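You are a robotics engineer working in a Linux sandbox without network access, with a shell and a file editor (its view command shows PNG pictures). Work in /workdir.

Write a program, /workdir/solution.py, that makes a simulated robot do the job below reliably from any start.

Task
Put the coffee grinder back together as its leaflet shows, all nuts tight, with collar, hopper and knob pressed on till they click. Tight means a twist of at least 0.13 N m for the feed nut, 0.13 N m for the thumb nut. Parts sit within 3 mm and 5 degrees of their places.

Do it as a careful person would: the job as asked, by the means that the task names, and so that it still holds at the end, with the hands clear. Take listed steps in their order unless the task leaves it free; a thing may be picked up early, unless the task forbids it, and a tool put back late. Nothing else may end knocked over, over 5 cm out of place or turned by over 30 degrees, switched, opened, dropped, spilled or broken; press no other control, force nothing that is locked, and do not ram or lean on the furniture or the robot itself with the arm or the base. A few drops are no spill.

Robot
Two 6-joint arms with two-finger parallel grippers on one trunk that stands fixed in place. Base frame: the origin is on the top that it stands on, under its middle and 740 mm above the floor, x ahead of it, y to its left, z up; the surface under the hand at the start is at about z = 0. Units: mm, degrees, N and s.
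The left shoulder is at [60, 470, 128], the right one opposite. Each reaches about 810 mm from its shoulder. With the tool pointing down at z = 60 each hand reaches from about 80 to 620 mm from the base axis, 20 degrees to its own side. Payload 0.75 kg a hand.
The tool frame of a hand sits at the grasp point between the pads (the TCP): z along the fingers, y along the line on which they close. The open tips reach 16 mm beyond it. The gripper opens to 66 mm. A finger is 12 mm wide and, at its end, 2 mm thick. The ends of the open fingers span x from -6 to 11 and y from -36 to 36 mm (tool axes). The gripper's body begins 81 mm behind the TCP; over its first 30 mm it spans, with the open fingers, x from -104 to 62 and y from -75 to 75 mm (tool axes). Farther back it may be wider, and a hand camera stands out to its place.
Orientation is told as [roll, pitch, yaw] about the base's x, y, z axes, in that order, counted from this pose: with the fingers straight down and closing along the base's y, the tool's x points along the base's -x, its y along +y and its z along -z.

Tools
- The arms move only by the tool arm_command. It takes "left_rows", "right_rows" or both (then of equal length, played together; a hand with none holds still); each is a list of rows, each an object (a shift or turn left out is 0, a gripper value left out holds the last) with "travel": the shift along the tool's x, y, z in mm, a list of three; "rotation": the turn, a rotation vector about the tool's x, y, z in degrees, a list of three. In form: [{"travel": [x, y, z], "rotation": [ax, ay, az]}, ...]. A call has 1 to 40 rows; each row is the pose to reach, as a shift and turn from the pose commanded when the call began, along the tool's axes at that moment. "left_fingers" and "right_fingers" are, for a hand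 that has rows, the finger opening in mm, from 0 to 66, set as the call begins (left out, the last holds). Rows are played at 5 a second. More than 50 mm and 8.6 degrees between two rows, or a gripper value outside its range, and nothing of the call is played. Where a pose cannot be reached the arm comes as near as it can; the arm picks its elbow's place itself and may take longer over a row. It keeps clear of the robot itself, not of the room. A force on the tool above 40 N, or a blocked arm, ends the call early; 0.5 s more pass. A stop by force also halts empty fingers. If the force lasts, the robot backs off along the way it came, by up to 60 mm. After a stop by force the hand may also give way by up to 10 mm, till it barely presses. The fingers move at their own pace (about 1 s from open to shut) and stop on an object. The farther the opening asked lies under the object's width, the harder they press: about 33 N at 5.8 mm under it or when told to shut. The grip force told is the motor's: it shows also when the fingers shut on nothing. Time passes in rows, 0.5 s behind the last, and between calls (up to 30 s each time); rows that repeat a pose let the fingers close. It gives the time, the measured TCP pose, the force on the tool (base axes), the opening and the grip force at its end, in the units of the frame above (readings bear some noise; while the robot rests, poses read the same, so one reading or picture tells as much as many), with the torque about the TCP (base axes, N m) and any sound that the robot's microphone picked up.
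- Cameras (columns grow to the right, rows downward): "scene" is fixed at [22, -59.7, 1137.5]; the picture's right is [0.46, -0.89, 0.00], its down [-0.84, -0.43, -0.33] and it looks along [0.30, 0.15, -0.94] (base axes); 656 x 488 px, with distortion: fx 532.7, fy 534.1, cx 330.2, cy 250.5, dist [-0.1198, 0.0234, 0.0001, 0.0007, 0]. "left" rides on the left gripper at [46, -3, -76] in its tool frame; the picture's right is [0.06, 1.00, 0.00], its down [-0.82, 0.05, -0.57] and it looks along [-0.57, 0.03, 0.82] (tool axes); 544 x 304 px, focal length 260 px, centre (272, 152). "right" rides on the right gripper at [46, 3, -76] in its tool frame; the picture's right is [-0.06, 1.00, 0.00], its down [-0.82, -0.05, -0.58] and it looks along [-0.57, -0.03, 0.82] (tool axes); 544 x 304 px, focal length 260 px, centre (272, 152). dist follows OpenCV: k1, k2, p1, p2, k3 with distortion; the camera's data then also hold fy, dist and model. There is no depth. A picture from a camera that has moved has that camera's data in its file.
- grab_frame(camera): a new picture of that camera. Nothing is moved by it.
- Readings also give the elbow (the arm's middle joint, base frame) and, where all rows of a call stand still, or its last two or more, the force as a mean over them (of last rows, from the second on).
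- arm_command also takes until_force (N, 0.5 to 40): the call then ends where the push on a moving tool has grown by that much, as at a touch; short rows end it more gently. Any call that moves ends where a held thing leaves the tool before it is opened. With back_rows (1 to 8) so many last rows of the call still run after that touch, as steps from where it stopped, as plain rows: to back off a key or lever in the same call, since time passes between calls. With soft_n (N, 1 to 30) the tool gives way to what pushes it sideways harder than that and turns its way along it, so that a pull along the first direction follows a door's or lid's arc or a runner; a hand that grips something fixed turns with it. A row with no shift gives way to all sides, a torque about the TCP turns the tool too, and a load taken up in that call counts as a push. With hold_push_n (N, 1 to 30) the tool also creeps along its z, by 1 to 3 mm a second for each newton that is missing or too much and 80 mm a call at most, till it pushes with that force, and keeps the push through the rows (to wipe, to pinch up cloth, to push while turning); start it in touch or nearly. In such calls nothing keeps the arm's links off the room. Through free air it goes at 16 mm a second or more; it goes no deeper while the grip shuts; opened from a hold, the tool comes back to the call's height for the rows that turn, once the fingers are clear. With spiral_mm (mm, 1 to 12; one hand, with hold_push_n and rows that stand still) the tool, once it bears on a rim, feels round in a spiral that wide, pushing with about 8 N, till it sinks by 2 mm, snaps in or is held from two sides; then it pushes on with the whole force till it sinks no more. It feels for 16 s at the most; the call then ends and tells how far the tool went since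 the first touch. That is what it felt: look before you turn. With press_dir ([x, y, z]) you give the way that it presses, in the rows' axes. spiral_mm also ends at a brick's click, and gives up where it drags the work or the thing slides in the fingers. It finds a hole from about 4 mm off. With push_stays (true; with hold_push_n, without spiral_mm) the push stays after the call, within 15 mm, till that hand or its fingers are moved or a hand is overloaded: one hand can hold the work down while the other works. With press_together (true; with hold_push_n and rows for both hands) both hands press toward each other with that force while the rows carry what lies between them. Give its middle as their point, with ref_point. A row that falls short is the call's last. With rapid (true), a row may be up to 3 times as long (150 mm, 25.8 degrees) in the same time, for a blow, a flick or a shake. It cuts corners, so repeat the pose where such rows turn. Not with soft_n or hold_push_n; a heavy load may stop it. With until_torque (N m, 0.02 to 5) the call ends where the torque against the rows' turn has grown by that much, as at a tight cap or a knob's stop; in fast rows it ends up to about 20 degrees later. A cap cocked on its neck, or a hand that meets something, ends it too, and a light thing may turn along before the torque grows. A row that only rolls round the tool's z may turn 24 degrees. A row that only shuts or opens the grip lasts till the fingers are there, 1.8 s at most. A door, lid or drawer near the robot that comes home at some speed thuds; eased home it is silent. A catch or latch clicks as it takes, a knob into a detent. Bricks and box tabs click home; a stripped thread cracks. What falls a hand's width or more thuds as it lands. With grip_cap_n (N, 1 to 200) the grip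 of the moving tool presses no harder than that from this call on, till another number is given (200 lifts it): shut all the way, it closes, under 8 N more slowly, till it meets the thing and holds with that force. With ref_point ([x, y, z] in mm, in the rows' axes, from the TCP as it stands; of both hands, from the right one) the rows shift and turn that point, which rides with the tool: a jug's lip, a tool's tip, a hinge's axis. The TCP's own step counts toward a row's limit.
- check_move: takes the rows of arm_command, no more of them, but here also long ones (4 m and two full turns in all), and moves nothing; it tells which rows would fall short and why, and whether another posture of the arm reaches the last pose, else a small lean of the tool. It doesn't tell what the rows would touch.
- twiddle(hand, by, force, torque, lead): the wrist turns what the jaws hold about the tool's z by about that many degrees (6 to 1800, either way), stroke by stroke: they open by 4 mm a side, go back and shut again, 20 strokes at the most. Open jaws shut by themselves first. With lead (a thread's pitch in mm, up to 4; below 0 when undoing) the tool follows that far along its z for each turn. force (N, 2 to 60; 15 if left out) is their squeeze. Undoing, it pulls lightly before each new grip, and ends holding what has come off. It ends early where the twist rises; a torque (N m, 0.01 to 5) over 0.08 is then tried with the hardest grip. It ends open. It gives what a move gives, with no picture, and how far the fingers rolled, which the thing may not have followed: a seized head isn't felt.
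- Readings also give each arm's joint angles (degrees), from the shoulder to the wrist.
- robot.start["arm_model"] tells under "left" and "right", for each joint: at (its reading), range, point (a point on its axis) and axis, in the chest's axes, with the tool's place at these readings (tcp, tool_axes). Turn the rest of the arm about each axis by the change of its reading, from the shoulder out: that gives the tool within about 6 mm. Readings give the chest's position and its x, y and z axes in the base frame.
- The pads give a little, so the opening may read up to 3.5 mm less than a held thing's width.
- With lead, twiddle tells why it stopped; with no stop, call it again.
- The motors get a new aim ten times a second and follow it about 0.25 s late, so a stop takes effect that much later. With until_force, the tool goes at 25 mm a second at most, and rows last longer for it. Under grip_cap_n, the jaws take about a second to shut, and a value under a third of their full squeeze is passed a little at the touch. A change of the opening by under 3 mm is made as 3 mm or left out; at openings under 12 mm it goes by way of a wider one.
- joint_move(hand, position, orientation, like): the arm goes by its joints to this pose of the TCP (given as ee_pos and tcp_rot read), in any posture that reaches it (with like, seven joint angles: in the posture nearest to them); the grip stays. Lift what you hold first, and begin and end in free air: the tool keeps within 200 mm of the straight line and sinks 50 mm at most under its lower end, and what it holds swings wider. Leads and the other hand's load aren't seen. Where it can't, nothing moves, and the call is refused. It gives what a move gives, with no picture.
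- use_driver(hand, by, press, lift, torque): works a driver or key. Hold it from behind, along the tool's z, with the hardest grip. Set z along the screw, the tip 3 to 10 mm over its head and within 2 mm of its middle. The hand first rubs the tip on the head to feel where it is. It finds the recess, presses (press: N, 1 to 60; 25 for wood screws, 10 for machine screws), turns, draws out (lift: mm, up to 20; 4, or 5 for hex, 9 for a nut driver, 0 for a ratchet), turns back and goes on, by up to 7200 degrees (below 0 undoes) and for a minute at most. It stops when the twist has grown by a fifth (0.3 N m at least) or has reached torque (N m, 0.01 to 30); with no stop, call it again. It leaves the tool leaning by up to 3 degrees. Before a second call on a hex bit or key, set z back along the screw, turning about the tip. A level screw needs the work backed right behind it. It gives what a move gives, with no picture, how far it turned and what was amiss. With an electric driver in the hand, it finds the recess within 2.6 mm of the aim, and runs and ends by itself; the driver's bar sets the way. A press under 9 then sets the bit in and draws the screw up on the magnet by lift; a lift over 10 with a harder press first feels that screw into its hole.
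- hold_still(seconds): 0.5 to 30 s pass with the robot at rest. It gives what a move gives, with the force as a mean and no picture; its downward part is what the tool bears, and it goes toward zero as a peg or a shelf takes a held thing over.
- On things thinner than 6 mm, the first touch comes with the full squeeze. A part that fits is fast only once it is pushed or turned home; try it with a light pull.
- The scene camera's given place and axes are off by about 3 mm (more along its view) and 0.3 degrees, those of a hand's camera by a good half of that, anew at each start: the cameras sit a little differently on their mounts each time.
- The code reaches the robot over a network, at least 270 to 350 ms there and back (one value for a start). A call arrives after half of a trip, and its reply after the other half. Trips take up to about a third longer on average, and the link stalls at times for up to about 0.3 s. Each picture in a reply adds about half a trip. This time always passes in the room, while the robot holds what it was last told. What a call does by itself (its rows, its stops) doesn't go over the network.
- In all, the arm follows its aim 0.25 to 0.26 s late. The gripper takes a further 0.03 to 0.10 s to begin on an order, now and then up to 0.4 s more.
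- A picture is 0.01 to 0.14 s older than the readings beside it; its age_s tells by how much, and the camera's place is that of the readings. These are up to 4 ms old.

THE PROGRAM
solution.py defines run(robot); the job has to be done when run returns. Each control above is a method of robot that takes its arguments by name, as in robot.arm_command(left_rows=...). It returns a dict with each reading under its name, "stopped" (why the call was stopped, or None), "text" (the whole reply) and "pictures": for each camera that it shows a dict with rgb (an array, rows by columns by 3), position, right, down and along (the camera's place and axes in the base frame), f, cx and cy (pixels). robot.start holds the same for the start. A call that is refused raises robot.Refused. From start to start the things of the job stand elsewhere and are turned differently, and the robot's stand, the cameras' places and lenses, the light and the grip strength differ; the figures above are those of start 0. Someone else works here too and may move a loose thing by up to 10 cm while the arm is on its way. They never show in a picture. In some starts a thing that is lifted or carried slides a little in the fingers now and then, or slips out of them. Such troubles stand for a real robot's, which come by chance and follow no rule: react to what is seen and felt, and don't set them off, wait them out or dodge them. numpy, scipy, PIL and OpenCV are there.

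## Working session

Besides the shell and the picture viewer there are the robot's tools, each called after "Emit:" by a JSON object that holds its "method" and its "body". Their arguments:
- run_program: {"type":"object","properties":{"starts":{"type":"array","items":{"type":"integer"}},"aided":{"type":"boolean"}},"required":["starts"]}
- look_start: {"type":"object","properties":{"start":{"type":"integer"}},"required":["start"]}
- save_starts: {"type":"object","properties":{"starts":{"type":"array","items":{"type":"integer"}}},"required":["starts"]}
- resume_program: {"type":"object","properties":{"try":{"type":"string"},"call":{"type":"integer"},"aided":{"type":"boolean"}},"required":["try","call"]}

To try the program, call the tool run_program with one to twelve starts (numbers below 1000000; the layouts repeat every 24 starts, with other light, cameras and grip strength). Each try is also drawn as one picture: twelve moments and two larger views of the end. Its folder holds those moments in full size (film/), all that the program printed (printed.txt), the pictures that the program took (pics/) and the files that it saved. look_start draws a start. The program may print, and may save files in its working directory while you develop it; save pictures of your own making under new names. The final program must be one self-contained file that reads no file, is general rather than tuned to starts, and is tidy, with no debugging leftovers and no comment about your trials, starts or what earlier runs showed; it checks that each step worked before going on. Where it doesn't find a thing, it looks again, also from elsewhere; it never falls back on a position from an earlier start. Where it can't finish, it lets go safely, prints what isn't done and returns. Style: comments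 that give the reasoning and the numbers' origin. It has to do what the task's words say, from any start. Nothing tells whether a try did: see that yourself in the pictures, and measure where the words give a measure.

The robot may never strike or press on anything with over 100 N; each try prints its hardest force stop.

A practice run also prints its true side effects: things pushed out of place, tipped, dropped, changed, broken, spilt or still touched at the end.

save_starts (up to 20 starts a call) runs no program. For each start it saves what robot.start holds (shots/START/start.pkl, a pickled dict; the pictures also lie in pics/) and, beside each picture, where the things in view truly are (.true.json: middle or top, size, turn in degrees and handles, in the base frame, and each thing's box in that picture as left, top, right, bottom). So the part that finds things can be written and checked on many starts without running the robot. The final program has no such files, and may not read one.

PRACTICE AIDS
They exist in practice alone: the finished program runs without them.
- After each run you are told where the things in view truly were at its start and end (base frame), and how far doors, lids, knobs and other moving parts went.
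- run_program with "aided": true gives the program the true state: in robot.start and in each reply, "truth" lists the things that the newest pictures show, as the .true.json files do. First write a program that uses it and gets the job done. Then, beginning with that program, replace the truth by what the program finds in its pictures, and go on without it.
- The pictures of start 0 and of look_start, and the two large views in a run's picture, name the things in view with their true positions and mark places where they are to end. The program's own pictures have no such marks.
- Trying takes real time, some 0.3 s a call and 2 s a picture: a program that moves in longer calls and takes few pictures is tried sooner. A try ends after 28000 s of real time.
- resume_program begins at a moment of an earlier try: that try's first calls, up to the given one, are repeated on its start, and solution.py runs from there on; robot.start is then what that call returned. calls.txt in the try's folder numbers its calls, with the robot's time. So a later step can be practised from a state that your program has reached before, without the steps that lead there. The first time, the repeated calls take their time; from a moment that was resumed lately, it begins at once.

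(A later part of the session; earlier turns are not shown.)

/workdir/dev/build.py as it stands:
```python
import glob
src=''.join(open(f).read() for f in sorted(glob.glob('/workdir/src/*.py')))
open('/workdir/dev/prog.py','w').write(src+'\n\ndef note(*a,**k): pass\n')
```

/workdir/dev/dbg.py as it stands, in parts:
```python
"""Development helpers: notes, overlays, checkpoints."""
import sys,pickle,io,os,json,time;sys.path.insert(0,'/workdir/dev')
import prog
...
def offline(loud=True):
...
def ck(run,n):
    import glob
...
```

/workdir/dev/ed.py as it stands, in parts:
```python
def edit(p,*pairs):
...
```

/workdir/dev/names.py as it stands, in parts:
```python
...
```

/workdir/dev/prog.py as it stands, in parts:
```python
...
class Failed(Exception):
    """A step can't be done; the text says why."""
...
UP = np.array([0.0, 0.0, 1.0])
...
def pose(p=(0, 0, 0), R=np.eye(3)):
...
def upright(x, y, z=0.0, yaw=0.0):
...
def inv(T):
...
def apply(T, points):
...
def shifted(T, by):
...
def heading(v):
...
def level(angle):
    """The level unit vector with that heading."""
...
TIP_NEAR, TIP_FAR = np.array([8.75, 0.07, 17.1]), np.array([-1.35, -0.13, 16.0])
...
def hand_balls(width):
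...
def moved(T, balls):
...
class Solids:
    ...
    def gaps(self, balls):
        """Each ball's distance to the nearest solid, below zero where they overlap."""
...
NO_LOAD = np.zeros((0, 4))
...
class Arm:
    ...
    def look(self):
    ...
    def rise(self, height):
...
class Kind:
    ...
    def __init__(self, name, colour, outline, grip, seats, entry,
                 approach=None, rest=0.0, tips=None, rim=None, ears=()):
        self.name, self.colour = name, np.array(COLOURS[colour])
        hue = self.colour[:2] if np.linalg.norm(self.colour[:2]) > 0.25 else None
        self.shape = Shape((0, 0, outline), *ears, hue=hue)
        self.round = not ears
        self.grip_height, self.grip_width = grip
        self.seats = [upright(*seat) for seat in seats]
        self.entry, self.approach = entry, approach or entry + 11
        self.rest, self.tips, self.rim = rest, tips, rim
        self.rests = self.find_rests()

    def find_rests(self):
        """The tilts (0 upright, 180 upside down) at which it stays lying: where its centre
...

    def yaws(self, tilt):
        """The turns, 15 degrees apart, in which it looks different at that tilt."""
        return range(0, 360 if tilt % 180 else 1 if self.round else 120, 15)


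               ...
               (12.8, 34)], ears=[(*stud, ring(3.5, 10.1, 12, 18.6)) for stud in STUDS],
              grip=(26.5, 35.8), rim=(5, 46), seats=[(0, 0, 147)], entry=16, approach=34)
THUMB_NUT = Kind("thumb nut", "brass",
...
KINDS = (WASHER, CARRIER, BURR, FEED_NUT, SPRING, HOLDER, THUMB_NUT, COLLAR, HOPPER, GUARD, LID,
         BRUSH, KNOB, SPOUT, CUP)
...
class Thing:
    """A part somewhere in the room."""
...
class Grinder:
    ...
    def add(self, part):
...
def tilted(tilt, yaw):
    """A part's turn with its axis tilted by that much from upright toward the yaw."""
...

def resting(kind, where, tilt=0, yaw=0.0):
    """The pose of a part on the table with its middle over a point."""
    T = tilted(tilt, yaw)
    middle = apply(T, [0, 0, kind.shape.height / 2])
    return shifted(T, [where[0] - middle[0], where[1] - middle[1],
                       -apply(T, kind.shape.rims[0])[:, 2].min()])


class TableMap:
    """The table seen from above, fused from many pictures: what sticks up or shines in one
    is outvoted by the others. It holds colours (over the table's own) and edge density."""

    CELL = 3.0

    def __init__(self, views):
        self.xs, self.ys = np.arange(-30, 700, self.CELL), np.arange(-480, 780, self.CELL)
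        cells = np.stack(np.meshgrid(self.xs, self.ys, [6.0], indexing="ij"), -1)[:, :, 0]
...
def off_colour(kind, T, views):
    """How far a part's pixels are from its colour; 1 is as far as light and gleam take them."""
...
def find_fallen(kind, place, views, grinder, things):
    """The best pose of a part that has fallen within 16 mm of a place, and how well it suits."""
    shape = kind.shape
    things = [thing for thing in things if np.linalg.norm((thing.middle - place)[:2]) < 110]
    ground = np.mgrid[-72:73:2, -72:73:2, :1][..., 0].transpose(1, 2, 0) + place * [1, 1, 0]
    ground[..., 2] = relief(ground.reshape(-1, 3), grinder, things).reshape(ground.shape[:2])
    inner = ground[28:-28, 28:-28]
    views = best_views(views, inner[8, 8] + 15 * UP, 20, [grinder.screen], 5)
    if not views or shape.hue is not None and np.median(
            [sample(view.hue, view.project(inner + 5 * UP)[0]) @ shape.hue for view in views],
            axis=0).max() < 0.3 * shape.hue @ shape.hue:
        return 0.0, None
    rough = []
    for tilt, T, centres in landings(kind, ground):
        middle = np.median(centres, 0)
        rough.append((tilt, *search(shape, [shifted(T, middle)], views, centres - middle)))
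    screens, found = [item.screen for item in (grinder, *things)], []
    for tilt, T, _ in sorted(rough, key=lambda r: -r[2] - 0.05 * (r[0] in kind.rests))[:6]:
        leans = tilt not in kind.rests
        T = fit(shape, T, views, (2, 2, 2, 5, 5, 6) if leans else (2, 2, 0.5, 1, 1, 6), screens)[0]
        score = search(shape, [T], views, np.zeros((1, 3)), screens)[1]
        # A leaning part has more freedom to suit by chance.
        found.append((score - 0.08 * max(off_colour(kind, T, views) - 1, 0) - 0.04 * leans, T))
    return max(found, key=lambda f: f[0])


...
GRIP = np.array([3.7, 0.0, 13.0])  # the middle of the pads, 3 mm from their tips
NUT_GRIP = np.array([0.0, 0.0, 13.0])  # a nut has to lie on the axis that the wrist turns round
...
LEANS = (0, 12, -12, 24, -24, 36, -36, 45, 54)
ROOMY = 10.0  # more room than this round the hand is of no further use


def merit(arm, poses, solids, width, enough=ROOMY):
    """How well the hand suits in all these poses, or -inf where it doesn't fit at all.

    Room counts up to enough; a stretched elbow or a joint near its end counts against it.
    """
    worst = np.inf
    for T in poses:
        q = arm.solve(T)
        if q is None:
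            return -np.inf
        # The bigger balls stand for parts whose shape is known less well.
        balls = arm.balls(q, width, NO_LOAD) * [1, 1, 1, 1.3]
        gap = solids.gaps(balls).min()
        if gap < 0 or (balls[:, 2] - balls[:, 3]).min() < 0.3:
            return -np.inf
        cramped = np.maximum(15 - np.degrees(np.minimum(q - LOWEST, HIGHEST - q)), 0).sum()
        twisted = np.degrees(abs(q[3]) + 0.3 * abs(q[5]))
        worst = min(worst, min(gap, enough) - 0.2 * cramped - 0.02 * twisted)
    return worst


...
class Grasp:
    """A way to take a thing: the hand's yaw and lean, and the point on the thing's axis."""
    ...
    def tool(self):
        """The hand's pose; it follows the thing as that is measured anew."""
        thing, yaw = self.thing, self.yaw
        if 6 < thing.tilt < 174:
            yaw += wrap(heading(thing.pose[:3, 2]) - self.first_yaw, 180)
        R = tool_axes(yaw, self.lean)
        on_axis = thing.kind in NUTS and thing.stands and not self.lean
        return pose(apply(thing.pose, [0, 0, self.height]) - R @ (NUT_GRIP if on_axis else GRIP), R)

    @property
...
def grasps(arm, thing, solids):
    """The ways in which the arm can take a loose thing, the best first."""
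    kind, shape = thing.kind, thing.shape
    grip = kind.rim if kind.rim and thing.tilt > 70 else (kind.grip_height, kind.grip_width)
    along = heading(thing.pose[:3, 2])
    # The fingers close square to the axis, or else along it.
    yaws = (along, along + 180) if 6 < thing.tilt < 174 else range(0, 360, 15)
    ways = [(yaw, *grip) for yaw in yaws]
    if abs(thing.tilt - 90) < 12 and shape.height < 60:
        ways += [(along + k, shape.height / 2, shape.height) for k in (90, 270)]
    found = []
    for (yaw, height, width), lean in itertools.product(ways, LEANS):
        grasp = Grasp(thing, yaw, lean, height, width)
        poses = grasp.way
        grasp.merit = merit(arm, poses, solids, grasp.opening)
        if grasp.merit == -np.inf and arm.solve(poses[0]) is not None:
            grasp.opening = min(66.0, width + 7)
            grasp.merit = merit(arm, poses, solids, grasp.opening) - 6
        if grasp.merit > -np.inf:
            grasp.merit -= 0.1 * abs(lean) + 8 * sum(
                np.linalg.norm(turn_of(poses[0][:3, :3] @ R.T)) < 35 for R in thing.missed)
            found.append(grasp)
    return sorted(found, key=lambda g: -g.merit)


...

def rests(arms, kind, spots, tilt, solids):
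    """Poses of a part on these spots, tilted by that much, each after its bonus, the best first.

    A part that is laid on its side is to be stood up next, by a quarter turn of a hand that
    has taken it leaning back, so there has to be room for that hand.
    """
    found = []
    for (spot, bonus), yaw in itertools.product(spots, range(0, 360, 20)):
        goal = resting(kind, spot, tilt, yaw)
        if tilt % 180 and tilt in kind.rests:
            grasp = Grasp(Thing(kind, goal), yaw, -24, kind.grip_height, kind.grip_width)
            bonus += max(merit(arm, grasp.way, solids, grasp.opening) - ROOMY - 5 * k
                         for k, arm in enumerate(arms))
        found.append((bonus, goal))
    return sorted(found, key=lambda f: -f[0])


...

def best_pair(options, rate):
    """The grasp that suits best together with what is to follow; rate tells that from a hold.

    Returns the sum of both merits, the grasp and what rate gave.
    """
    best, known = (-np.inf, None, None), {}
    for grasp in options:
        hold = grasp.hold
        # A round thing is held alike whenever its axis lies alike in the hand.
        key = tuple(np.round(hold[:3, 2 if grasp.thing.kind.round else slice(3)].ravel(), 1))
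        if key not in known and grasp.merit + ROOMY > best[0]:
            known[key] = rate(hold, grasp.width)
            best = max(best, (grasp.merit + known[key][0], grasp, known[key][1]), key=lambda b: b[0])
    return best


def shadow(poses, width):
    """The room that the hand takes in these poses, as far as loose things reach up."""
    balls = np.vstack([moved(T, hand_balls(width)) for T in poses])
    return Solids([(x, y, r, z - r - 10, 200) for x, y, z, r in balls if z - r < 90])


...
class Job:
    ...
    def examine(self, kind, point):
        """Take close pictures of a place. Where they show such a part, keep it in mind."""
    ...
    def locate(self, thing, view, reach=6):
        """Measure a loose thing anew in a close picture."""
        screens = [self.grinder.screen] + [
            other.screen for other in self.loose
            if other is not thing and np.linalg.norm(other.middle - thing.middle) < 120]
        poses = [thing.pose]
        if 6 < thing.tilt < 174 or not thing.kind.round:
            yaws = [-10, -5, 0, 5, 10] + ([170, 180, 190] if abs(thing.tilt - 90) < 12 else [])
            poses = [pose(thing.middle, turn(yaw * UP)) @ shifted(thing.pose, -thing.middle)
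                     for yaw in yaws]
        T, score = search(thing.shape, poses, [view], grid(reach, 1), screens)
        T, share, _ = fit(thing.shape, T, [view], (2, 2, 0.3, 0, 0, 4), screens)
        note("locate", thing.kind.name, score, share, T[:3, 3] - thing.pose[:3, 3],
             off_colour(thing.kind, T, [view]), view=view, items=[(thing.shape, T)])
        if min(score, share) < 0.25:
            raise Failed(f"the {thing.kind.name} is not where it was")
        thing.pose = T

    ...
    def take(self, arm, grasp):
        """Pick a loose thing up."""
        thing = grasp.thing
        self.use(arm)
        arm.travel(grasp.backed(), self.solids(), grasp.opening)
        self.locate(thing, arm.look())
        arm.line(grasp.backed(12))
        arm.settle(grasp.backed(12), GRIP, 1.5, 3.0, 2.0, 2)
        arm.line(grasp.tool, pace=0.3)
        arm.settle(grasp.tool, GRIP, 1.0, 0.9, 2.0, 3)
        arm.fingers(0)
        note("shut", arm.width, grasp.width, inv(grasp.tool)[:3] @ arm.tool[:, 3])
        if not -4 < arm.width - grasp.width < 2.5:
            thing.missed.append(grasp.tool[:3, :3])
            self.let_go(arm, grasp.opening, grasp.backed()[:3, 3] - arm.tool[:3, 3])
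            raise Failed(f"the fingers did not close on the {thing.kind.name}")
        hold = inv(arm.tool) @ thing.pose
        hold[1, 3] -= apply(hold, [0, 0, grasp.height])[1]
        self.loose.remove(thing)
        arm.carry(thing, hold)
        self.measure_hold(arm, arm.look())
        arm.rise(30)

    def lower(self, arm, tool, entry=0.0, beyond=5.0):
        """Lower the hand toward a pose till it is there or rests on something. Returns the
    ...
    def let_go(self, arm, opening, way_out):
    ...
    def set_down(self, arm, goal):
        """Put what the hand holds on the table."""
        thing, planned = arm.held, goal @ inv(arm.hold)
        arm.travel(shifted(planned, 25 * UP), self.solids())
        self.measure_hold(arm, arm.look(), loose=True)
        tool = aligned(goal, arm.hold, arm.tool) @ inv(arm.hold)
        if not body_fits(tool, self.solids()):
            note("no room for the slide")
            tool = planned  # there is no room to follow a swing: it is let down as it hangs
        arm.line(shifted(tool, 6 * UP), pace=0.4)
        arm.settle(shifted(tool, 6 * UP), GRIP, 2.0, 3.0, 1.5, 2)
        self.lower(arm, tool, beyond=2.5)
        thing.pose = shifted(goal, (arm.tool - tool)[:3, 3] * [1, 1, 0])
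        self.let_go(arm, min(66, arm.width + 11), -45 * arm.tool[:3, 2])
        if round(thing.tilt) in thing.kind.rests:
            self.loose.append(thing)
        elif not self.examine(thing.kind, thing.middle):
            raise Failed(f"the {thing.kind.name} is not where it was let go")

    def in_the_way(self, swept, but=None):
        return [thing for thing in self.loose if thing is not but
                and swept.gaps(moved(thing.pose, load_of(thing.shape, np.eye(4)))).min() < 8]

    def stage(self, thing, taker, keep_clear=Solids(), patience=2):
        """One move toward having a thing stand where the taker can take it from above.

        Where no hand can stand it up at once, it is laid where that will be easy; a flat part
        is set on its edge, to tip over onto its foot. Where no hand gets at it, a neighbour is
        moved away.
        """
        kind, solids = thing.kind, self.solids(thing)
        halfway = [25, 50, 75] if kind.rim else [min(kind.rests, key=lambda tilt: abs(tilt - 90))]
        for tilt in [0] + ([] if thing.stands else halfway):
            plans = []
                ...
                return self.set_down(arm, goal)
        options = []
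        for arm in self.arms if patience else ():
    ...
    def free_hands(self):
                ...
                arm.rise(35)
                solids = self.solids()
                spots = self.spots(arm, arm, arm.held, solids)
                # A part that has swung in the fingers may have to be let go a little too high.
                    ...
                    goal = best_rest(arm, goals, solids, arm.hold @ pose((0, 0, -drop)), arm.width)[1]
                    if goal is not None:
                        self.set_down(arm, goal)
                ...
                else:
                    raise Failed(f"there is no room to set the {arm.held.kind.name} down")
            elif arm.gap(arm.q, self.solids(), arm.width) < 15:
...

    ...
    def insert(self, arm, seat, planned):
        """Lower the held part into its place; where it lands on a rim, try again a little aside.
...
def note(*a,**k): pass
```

```bash
cd /workdir; cp -r src /tmp/src_bak2; cat > /tmp/e5.py <<'EOF'
import sys; sys.path.insert(0,'/workdir/dev')
from ed import edit
edit('src/f_parts.py',
'''        self.round = not ears
''','''        self.round = not ears
        self.plain = len(outline) == 4  # a plain ring is alike on either end
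''',
('        self.rests = self.find_rests()','    def yaws'),'''        self.weigh(np.array(outline, float))

    def weigh(self, corners):
        """Find the height of its centre of mass, and the tilts (0 upright, 180 upside down) at
        which that is lower than round about: there it rests. Let go at a tilt short of the
        first hump, it tips onto its foot."""
        inside = np.array([(r, z) for r in np.arange(0.25, 36, 0.5) for z in np.arange(0.25, 70, 0.5)
                           if cv2.pointPolygonTest(corners.astype(np.float32), (r, z), False) > 0])
        self.centre = np.average(inside[:, 1], weights=inside[:, 0])
        t = np.radians(np.arange(-1, 182))[:, None]
        high = (corners[:, 0] * np.abs(np.sin(t)) + (self.centre - corners[:, 1]) * np.cos(t)).max(1)
        rests = np.flatnonzero((high[1:-1] < high[:-2]) & (high[1:-1] < high[2:])).tolist()
        self.rests = rests[:-1] if self.plain else rests
        hump = np.argmax(np.diff(high[1:]) < 0)
        self.tips_back = [tilt for tilt in (20, 35, 50, 62, 72) if tilt < hump - 9]

    def rest_near(self, tilt):
        return min(self.rests, key=lambda rest: abs(rest - tilt))

    def grip_at(self, tilt):
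        return self.rim if self.rim and tilt > 70 else (self.grip_height, self.grip_width)

''','rim=(5, 46)','rim=(3.5, 46)')
edit('src/g_find.py',
('def resting(','class TableMap'),'''def on_table(shape, T):
    """A pose raised or lowered till the shape just touches the table."""
    return shifted(T, -apply(T, shape.rims[0])[:, 2].min() * UP)


def resting(kind, where, tilt=0, yaw=0.0, spin=0.0):
    """The pose of a part on the table with its middle over a point."""
    return on_table(kind.shape, upright(*where[:2]) @ tilted(tilt, yaw)
                    @ upright(0, 0, -kind.shape.height / 2, spin))


''',
'''    screens, found = [item.screen for item in (grinder, *things)], []
''','''    screens, found = [item.screen for item in (grinder, *things)], [(0.0, None)]
    twins = [thing.middle for thing in things if thing.kind is kind] + [
        apply(grinder.pose, part.middle) for part in grinder.parts if part.kind is kind]
''',
'''        # A leaning part has more freedom to suit by chance.
        found.append((score - 0.08 * max(off_colour(kind, T, views) - 1, 0) - 0.04 * leans, T))
''','''        # A known part of the same kind suits, too, and a leaning one has more freedom to.
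        if all(np.linalg.norm((Thing(kind, T).middle - twin)[:2]) > shape.radius + 3 for twin in twins):
            found.append((score - 0.08 * max(off_colour(kind, T, views) - 1, 0) - 0.04 * leans, T))
''')
edit('src/h_plan.py',
'''        return pose(apply(thing.pose, [0, 0, self.height]) - R @ (NUT_GRIP if on_axis else GRIP), R)
''','''        T = pose(apply(thing.pose, [0, 0, self.height]) - R @ (NUT_GRIP if on_axis else GRIP), R)
        # On a low thing a leaning hand grips a little higher, to keep its tips off the ground.
        ground = apply(thing.pose, thing.shape.rims[0])[:, 2].min()
        return shifted(T, np.clip(ground + 1.2 - apply(T, [TIP_NEAR, TIP_FAR])[:, 2].min(), 0, 3) * UP)
''',
'''    grip = kind.rim if kind.rim and thing.tilt > 70 else (kind.grip_height, kind.grip_width)
''','',
'ways = [(yaw, *grip) for yaw in yaws]','ways = [(yaw, *kind.grip_at(thing.tilt)) for yaw in yaws]',
'in itertools.product(ways, LEANS):','in itertools.product(ways, LEANS if thing.stands else LEANS + (-45, 60)):',
('def rests(arms','def best_pair'),'''def places_for(arms, kind, spots, tilt, solids):
    """These spots in every turn, each after its bonus, the best first.

    A part that is not set upright is to be turned on next, by a hand that has taken it leaning
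    back, so there has to be room for that hand. It can end leaning ahead by 66 degrees where it
    holds the part 19 mm up, else by 54.
    """
    lean = -45 if tilt > 135 else -24 if kind.grip_height > 19 else -36
    found = []
    for (spot, bonus), yaw in itertools.product(spots, range(0, 360, 20)):
        if tilt in kind.rests[1:]:
            grasp = Grasp(Thing(kind, resting(kind, spot, tilt, yaw)), yaw, lean, *kind.grip_at(tilt))
            bonus += max(-50, *(merit(arm, grasp.way, solids, grasp.opening) - ROOMY - 5 * k
                                for k, arm in enumerate(arms)))
        found.append((bonus, upright(*spot, 0, yaw)))
    return sorted(found, key=lambda f: -f[0])


def best_rest(arm, kind, tilt, places, solids, hold, width):
    """The merit and the pose of the best way to set a held part down at that tilt."""
    best, width = (-np.inf, None), min(66, width + 10)
    # The part is spun about its axis till the fingers close level, or, held by its ends,
    # point down.
    spin = -heading(hold[2]) if abs(hold[1, 2]) > 0.7 else 90 - heading(hold[1])
    for flip in (0, 180) if tilt % 180 else (0,):
        lying = resting(kind, (0, 0), tilt, 0, spin + flip)
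        balls = moved(lying @ inv(hold), hand_balls(width))
        # Where the hand would touch the table first, the part may fall the last 3 mm.
        fall = max(0.6 - (balls[:, 2] - SWELL * balls[:, 3]).min(), 0)
        for bonus, place in places if fall < 3 else ():
            if bonus + ROOMY - 2 * fall > best[0]:
                goal = place @ shifted(lying, fall * UP)
                tool = goal @ inv(hold)
                good = merit(arm, [tool, shifted(tool, 30 * UP)], solids, width)
                best = max(best, (good + bonus - 2 * fall, goal), key=lambda b: b[0])
    return best


''',
'''        # The bigger balls stand for parts whose shape is known less well.
        balls = arm.balls(q, width, NO_LOAD) * [1, 1, 1, 1.3]
''','''        balls = arm.balls(q, width, NO_LOAD) * [1, 1, 1, SWELL]
''',
'''is of no further use
''','''is of no further use
SWELL = 1.3  # the bigger a ball of the hand, the less well the shape that it stands for is known
''',
('def best_pair','def shadow'),'''def best_pair(options, rate):
    """The grasp that suits best together with what is to follow; rate tells that from a hold.

    Returns the sum of both merits, the grasp and what rate gave for it.
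    """
    best, known = (-np.inf, None), set()
    for grasp in options:
        hold = grasp.hold
        # A round thing is held alike whenever its axis lies alike in the hand.
        key = tuple(np.round(hold[:3, 2 if grasp.thing.kind.round else slice(3)].ravel(), 1))
        if key not in known and grasp.merit + ROOMY > best[0]:
            known.add(key)
            good, outcome = rate(hold, grasp.width)
            best = max(best, (grasp.merit + good, grasp, outcome), key=lambda b: b[0])
    return best


''','best, known = (-np.inf, None), set()','best, known = (-np.inf, None, None), set()')
edit('src/i_job.py',
'''            yaws = [-10, -5, 0, 5, 10] + ([170, 180, 190] if abs(thing.tilt - 90) < 12 else [])
''','''            yaws = [-10, -5, 0, 5, 10]
            if abs(thing.tilt - 90) < 12 and not thing.kind.plain:
                yaws += [170, 180, 190]  # from afar, its ends may have been mixed up
''',
'''        """Pick a loose thing up."""
        thing = grasp.thing
''','''        """Pick a loose thing up, unless it proves to lie the other way round. Tells which."""
        thing, axis = grasp.thing, grasp.thing.pose[:3, 2]
''',
'''        self.locate(thing, arm.look())
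''','''        self.locate(thing, arm.look())
        if axis @ thing.pose[:3, 2] < 0:
            return False
''',
'''        arm.rise(30)
''','''        arm.rise(30)
        return True
''',
('        thing.pose = shifted(goal, (arm.tool','    def in_the_way'),'''        thing.pose = on_table(thing.shape, shifted(goal, (arm.tool - tool)[:3, 3]))
        self.let_go(arm, min(66, arm.width + 11), -45 * arm.tool[:3, 2])
        if round(thing.tilt) in thing.kind.rests:
            self.loose.append(thing)
            return
        # It has tipped onto its foot, round the edge that touched the table.
        edge = min(thing.shape.rims[0], key=lambda point: apply(thing.pose, point)[2])
        foot = apply(thing.pose, edge) - np.hypot(*edge[:2]) * level(heading(thing.pose[:3, 2]))
        if not self.examine(thing.kind, foot + thing.shape.height / 2 * UP):
            raise Failed(f"the {thing.kind.name} is not where it was let go")

''',
('        Where no hand can stand it up at once','        options = []'),'''        Where no hand can stand it up at once, it is set on its edge, to tip onto its foot; else
        it is laid on its side, or as it lies, where the next move will be easy. Where no hand
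        gets at it, a neighbour is moved away.
        """
        kind, solids, tilts = thing.kind, self.solids(thing), [0]
        if not thing.stands:
            tilts += kind.tips_back + ([] if kind.rim else [kind.rest_near(90)])
            tilts.append(kind.rest_near(thing.tilt))
        ways = [(arm, grasps(arm, thing, solids), self.spots(arm, taker, thing, solids + keep_clear))
                for arm in self.arms]
        for tilt in tilts:
            plans = [(-np.inf, None, None, None)]
            for arm, options, spots in (way for way in ways if way[1]):
                places = places_for(self.arms, kind, spots, tilt, solids)
                rate = functools.partial(best_rest, arm, kind, tilt, places, solids)
                plans.append((*best_pair(options, rate), arm))
            _, grasp, goal, arm = max(plans, key=lambda p: p[0])
            if grasp:
                note("stage", thing.kind.name, arm.side, _, grasp.yaw, grasp.lean, grasp.width, goal[:3, 3], tilt)
                if self.take(arm, grasp):
                    self.set_down(arm, goal)
                return
''',
('                solids = self.solids()\n                spots = self.spots(arm, arm','                    if goal is not None'),
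'''                kind, solids = arm.held.kind, self.solids()
                spots = self.spots(arm, arm, arm.held, solids)
                for tilt in [0] + kind.tips_back + kind.rests[1:]:
                    places = places_for(self.arms, kind, spots, tilt, solids)
                    _, goal = best_rest(arm, kind, tilt, places, solids, arm.hold, arm.width)
''','to set the {arm.held.kind.name} down','to set the {kind.name} down')
EOF
python /tmp/e5.py && python dev/build.py && python dev/names.py dev/prog.py; cat > dev/t_turn.py <<'EOF'
"""Offline: how many moves does it take to stand a fallen part up?"""
from dbg import *
offline(False)
job,_=ck(sys.argv[1],int(sys.argv[2]));rng=np.random.default_rng(int(sys.argv[3]))
base=list(job.loose)
def take(arm,g): job.last=(arm.side[0],g.lean,round(g.width));job.th=g.thing;return True
def set_down(arm,goal):
    th=job.th;th.pose=on_table(th.shape,goal);t=round(th.tilt)
    if t not in th.kind.rests: th.pose=resting(th.kind,th.middle)
    job.hist.append((th.kind.name[:5] if th is not job.target else '',*job.last,t))
job.take=take;job.set_down=set_down
for kind in KINDS:
    for tilt in kind.rests[1:]:
        if kind.rim and tilt==90: continue
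        for rep in range(int(sys.argv[4])):
            job.loose=[Thing(t.kind,t.pose) for t in base if t.kind is not kind]
            while True:
                p=np.array([rng.uniform(100,520),rng.uniform(-250,560),15,0])
                if job.solids().gaps(p[None])[0]>max(kind.shape.radius,kind.shape.height/2)+8: break
            th=Thing(kind,resting(kind,p,tilt,rng.uniform(0,360)));job.loose.append(th);job.target=th;job.hist=[];t0=time.time()
            try:
                for _ in range(5):
                    if th.stands: break
                    job.stage(th,job.left)
            except Failed as e: job.hist.append(str(e))
            print('OK ' if th.stands else 'BAD',kind.name,tilt,p[:2].round(),job.hist,round(time.time()-t0),flush=True)
EOF
cd dev; (OMP_NUM_THREADS=1 python t_turn.py 043_start19 64 1 1 > /tmp/o1 2>&1 &  OMP_NUM_THREADS=1 python t_turn.py 041_start12 300 2 1 > /tmp/o2 2>&1; wait); cat /tmp/o1 /tmp/o2 | sed 's/np.float64//g'
```

```text
undefined set() {'CELL'}
unused set()
OK  thrust washer 90 [231.  93.] [('', 'r', 54, 25, 0)] 1
OK  burr carrier 180 [272. 195.] [('', 'l', -45, 52, 72)] 1
OK  lower burr 90 [238. 389.] [('', 'l', -12, 48, 20)] 0
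OK  feed nut 96 [ 290. -141.] [('', 'l', -36, 19, 0)] 1
OK  feed nut 180 [415. -23.] [('', 'l', -36, 19, 96), ('', 'l', -36, 19, 0)] 3
OK  die spring 90 [512. 529.] [('', 'l', 24, 14, 90), ('', 'l', -36, 12, 0)] 1
OK  upper burr holder 180 [362. 379.] [('', 'l', -45, 46, 62)] 4
OK  thumb nut 82 [126. 269.] [('', 'l', -24, 19, 0)] 2
OK  thumb nut 90 [315. 360.] [('', 'l', -24, 19, 0)] 1
OK  thumb nut 180 [431. -95.] [('', 'r', -36, 19, 90), ('', 'l', -24, 19, 0)] 5
OK  grind collar 90 [ 180. -184.] [('', 'r', -12, 53, 20)] 1
OK  hopper 57 [462. 460.] [('', 'l', 0, 60, 0)] 0
OK  hopper 90 [ 215. -244.] [('', 'r', 0, 60, 90), ('', 'l', -24, 60, 0)] 1
OK  hopper 180 [369. 402.] [('', 'l', -24, 60, 90), ('', 'l', -24, 60, 0)] 2
OK  bean guard 137 [163. 141.] [('', 'l', 45, 51, 50)] 0
OK  bean guard 180 [278. 227.] [('', 'l', -45, 51, 72)] 1
OK  hopper lid 142 [383. 494.] [('', 'l', -45, 61, 35)] 0
OK  hopper lid 180 [472. 285.] [('', 'l', -45, 61, 72)] 1
OK  brush 90 [ 266. -245.] [('', 'r', -24, 18, 0)] 0
OK  brush 180 [ 277. -164.] [('', 'l', -36, 18, 90), ('', 'l', -24, 18, 0)] 3
OK  knob 90 [260. 337.] [('', 'l', -36, 26, 0)] 0
OK  knob 127 [365. 406.] [('', 'l', -45, 26, 20)] 0
OK  knob 180 [518. -53.] [('', 'r', 54, 26, 90), ('', 'l', -36, 26, 0)] 1
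OK  spout 80 [154.  55.] [('', 'l', -12, 28, 0)] 0
OK  spout 180 [346. 430.] [('', 'l', -36, 28, 80), ('', 'l', -12, 28, 0)] 2
OK  dosing cup 90 [ 254. -161.] [('', 'l', 36, 54, 0)] 0
OK  dosing cup 180 [231. 217.] [('', 'l', -24, 54, 90), ('', 'l', -24, 54, 0)] 2
OK  thrust washer 90 [210.  -8.] [('', 'r', -36, 25, 0)] 0
OK  burr carrier 180 [123. -27.] [('', 'l', -45, 52, 72)] 2
OK  lower burr 90 [245. 164.] [('', 'l', 0, 8, 35)] 1
OK  feed nut 96 [426.   8.] [('', 'r', 36, 25, 35)] 1
OK  feed nut 180 [298. 312.] [('', 'l', -24, 19, 96), ('', 'l', -36, 19, 0)] 2
OK  die spring 90 [144. -86.] [('', 'r', -36, 12, 0)] 0
OK  upper burr holder 180 [386. 438.] [('', 'l', -45, 46, 62)] 1
OK  thumb nut 82 [349. 448.] [('', 'l', -24, 19, 0)] 0
OK  thumb nut 90 [391.  25.] [('', 'l', -24, 19, 0)] 0
OK  thumb nut 180 [ 191. -168.] [('', 'l', -36, 19, 90), ('', 'l', -24, 19, 0)] 2
OK  grind collar 90 [477. 426.] [('', 'l', -36, 53, 0)] 1
OK  hopper 57 [422.  80.] [('', 'l', 24, 60, 0)] 0
OK  hopper 90 [ 172. -103.] [('', 'r', -12, 60, 0)] 0
OK  hopper 180 [ 450. -169.] [('', 'r', -24, 60, 90), ('', 'l', -12, 60, 0)] 2
OK  bean guard 137 [ 146. -203.] [('', 'r', -24, 51, 137), ('', 'l', -45, 51, 35)] 1
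OK  bean guard 180 [ 103. -130.] [('', 'r', -45, 51, 72)] 1
OK  hopper lid 142 [482. 529.] [('', 'l', 12, 61, 142), ('', 'l', -45, 61, 35)] 1
OK  hopper lid 180 [188. 206.] [('', 'l', -45, 61, 72)] 1
OK  brush 90 [ 127. -100.] [('', 'r', 0, 18, 90), ('', 'l', -24, 18, 0)] 1
OK  brush 180 [381. 482.] [('', 'l', -36, 18, 90), ('', 'l', -24, 18, 0)] 2
OK  knob 90 [ 433. -207.] [('', 'r', -24, 19, 35)] 0
OK  knob 127 [ 358. -180.] [('', 'r', -36, 26, 35)] 0
OK  knob 180 [361.  62.] [('', 'l', -36, 26, 90), ('', 'l', -36, 26, 0)] 2
OK  spout 80 [438. 417.] [('', 'l', -12, 28, 0)] 0
OK  spout 180 [433.  79.] [('', 'l', -36, 28, 80), ('', 'l', -12, 28, 0)] 2
OK  dosing cup 90 [354. 534.] [('', 'l', -24, 54, 0)] 0
OK  dosing cup 180 [186. -41.] [('', 'r', -24, 54, 90), ('', 'l', -24, 54, 0)] 5
```

```bash
cd /workdir && ls && wc -l src/*.py && python dev/build.py && python dev/names.py dev/prog.py; cat dev/sol_drop.py; cat dev/sol_dev.py
```

```text
dev
final.py
lst.py
mont.py
pics
runs
shots
solution.py
src
start0
   149 src/a_head.py
   208 src/b_camera.py
    61 src/c_room.py
   354 src/d_arm.py
   215 src/e_shape.py
   138 src/f_parts.py
   375 src/g_find.py
   192 src/h_plan.py
   717 src/i_job.py
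  2409 total
undefined set() {'CELL'}
unused set()
import sys; sys.path.insert(0,'/workdir/dev')
from dbg import *
def inject(p,seed):
    rng=np.random.default_rng(seed);old=Arm.command;done=set()
    def command(s,rows,fingers=None,**o):
        if s.held and len(rows)>=12 and not o and s.held.kind not in done and s.tool[2,3]<110 and rng.random()<p and 'travel' in rows[0]:
            done.add(s.held.kind);k=int(rng.integers(4,9));name=s.held.kind.name
            old(s,rows[:k]);at=s.tool[:3,3]
            old(s,[{'travel':[0,0,0]}]*3,min(66,s.width+14));old(s,[{'travel':[0,0,0]}]*3,0)
            s.carry(None);s.lag=np.zeros(6);note('DROP',name,at)
            raise Failed('dropped '+name)
        return old(s,rows,fingers,**o)
    Arm.command=command
def run(robot):
    inject(0.45,int(robot.start['left_ee_pos'][0]*10))
    prog.run(setup(robot))
import sys; sys.path.insert(0,'/workdir/dev')
from dbg import *
def run(robot):
    prog.run(setup(robot))
```

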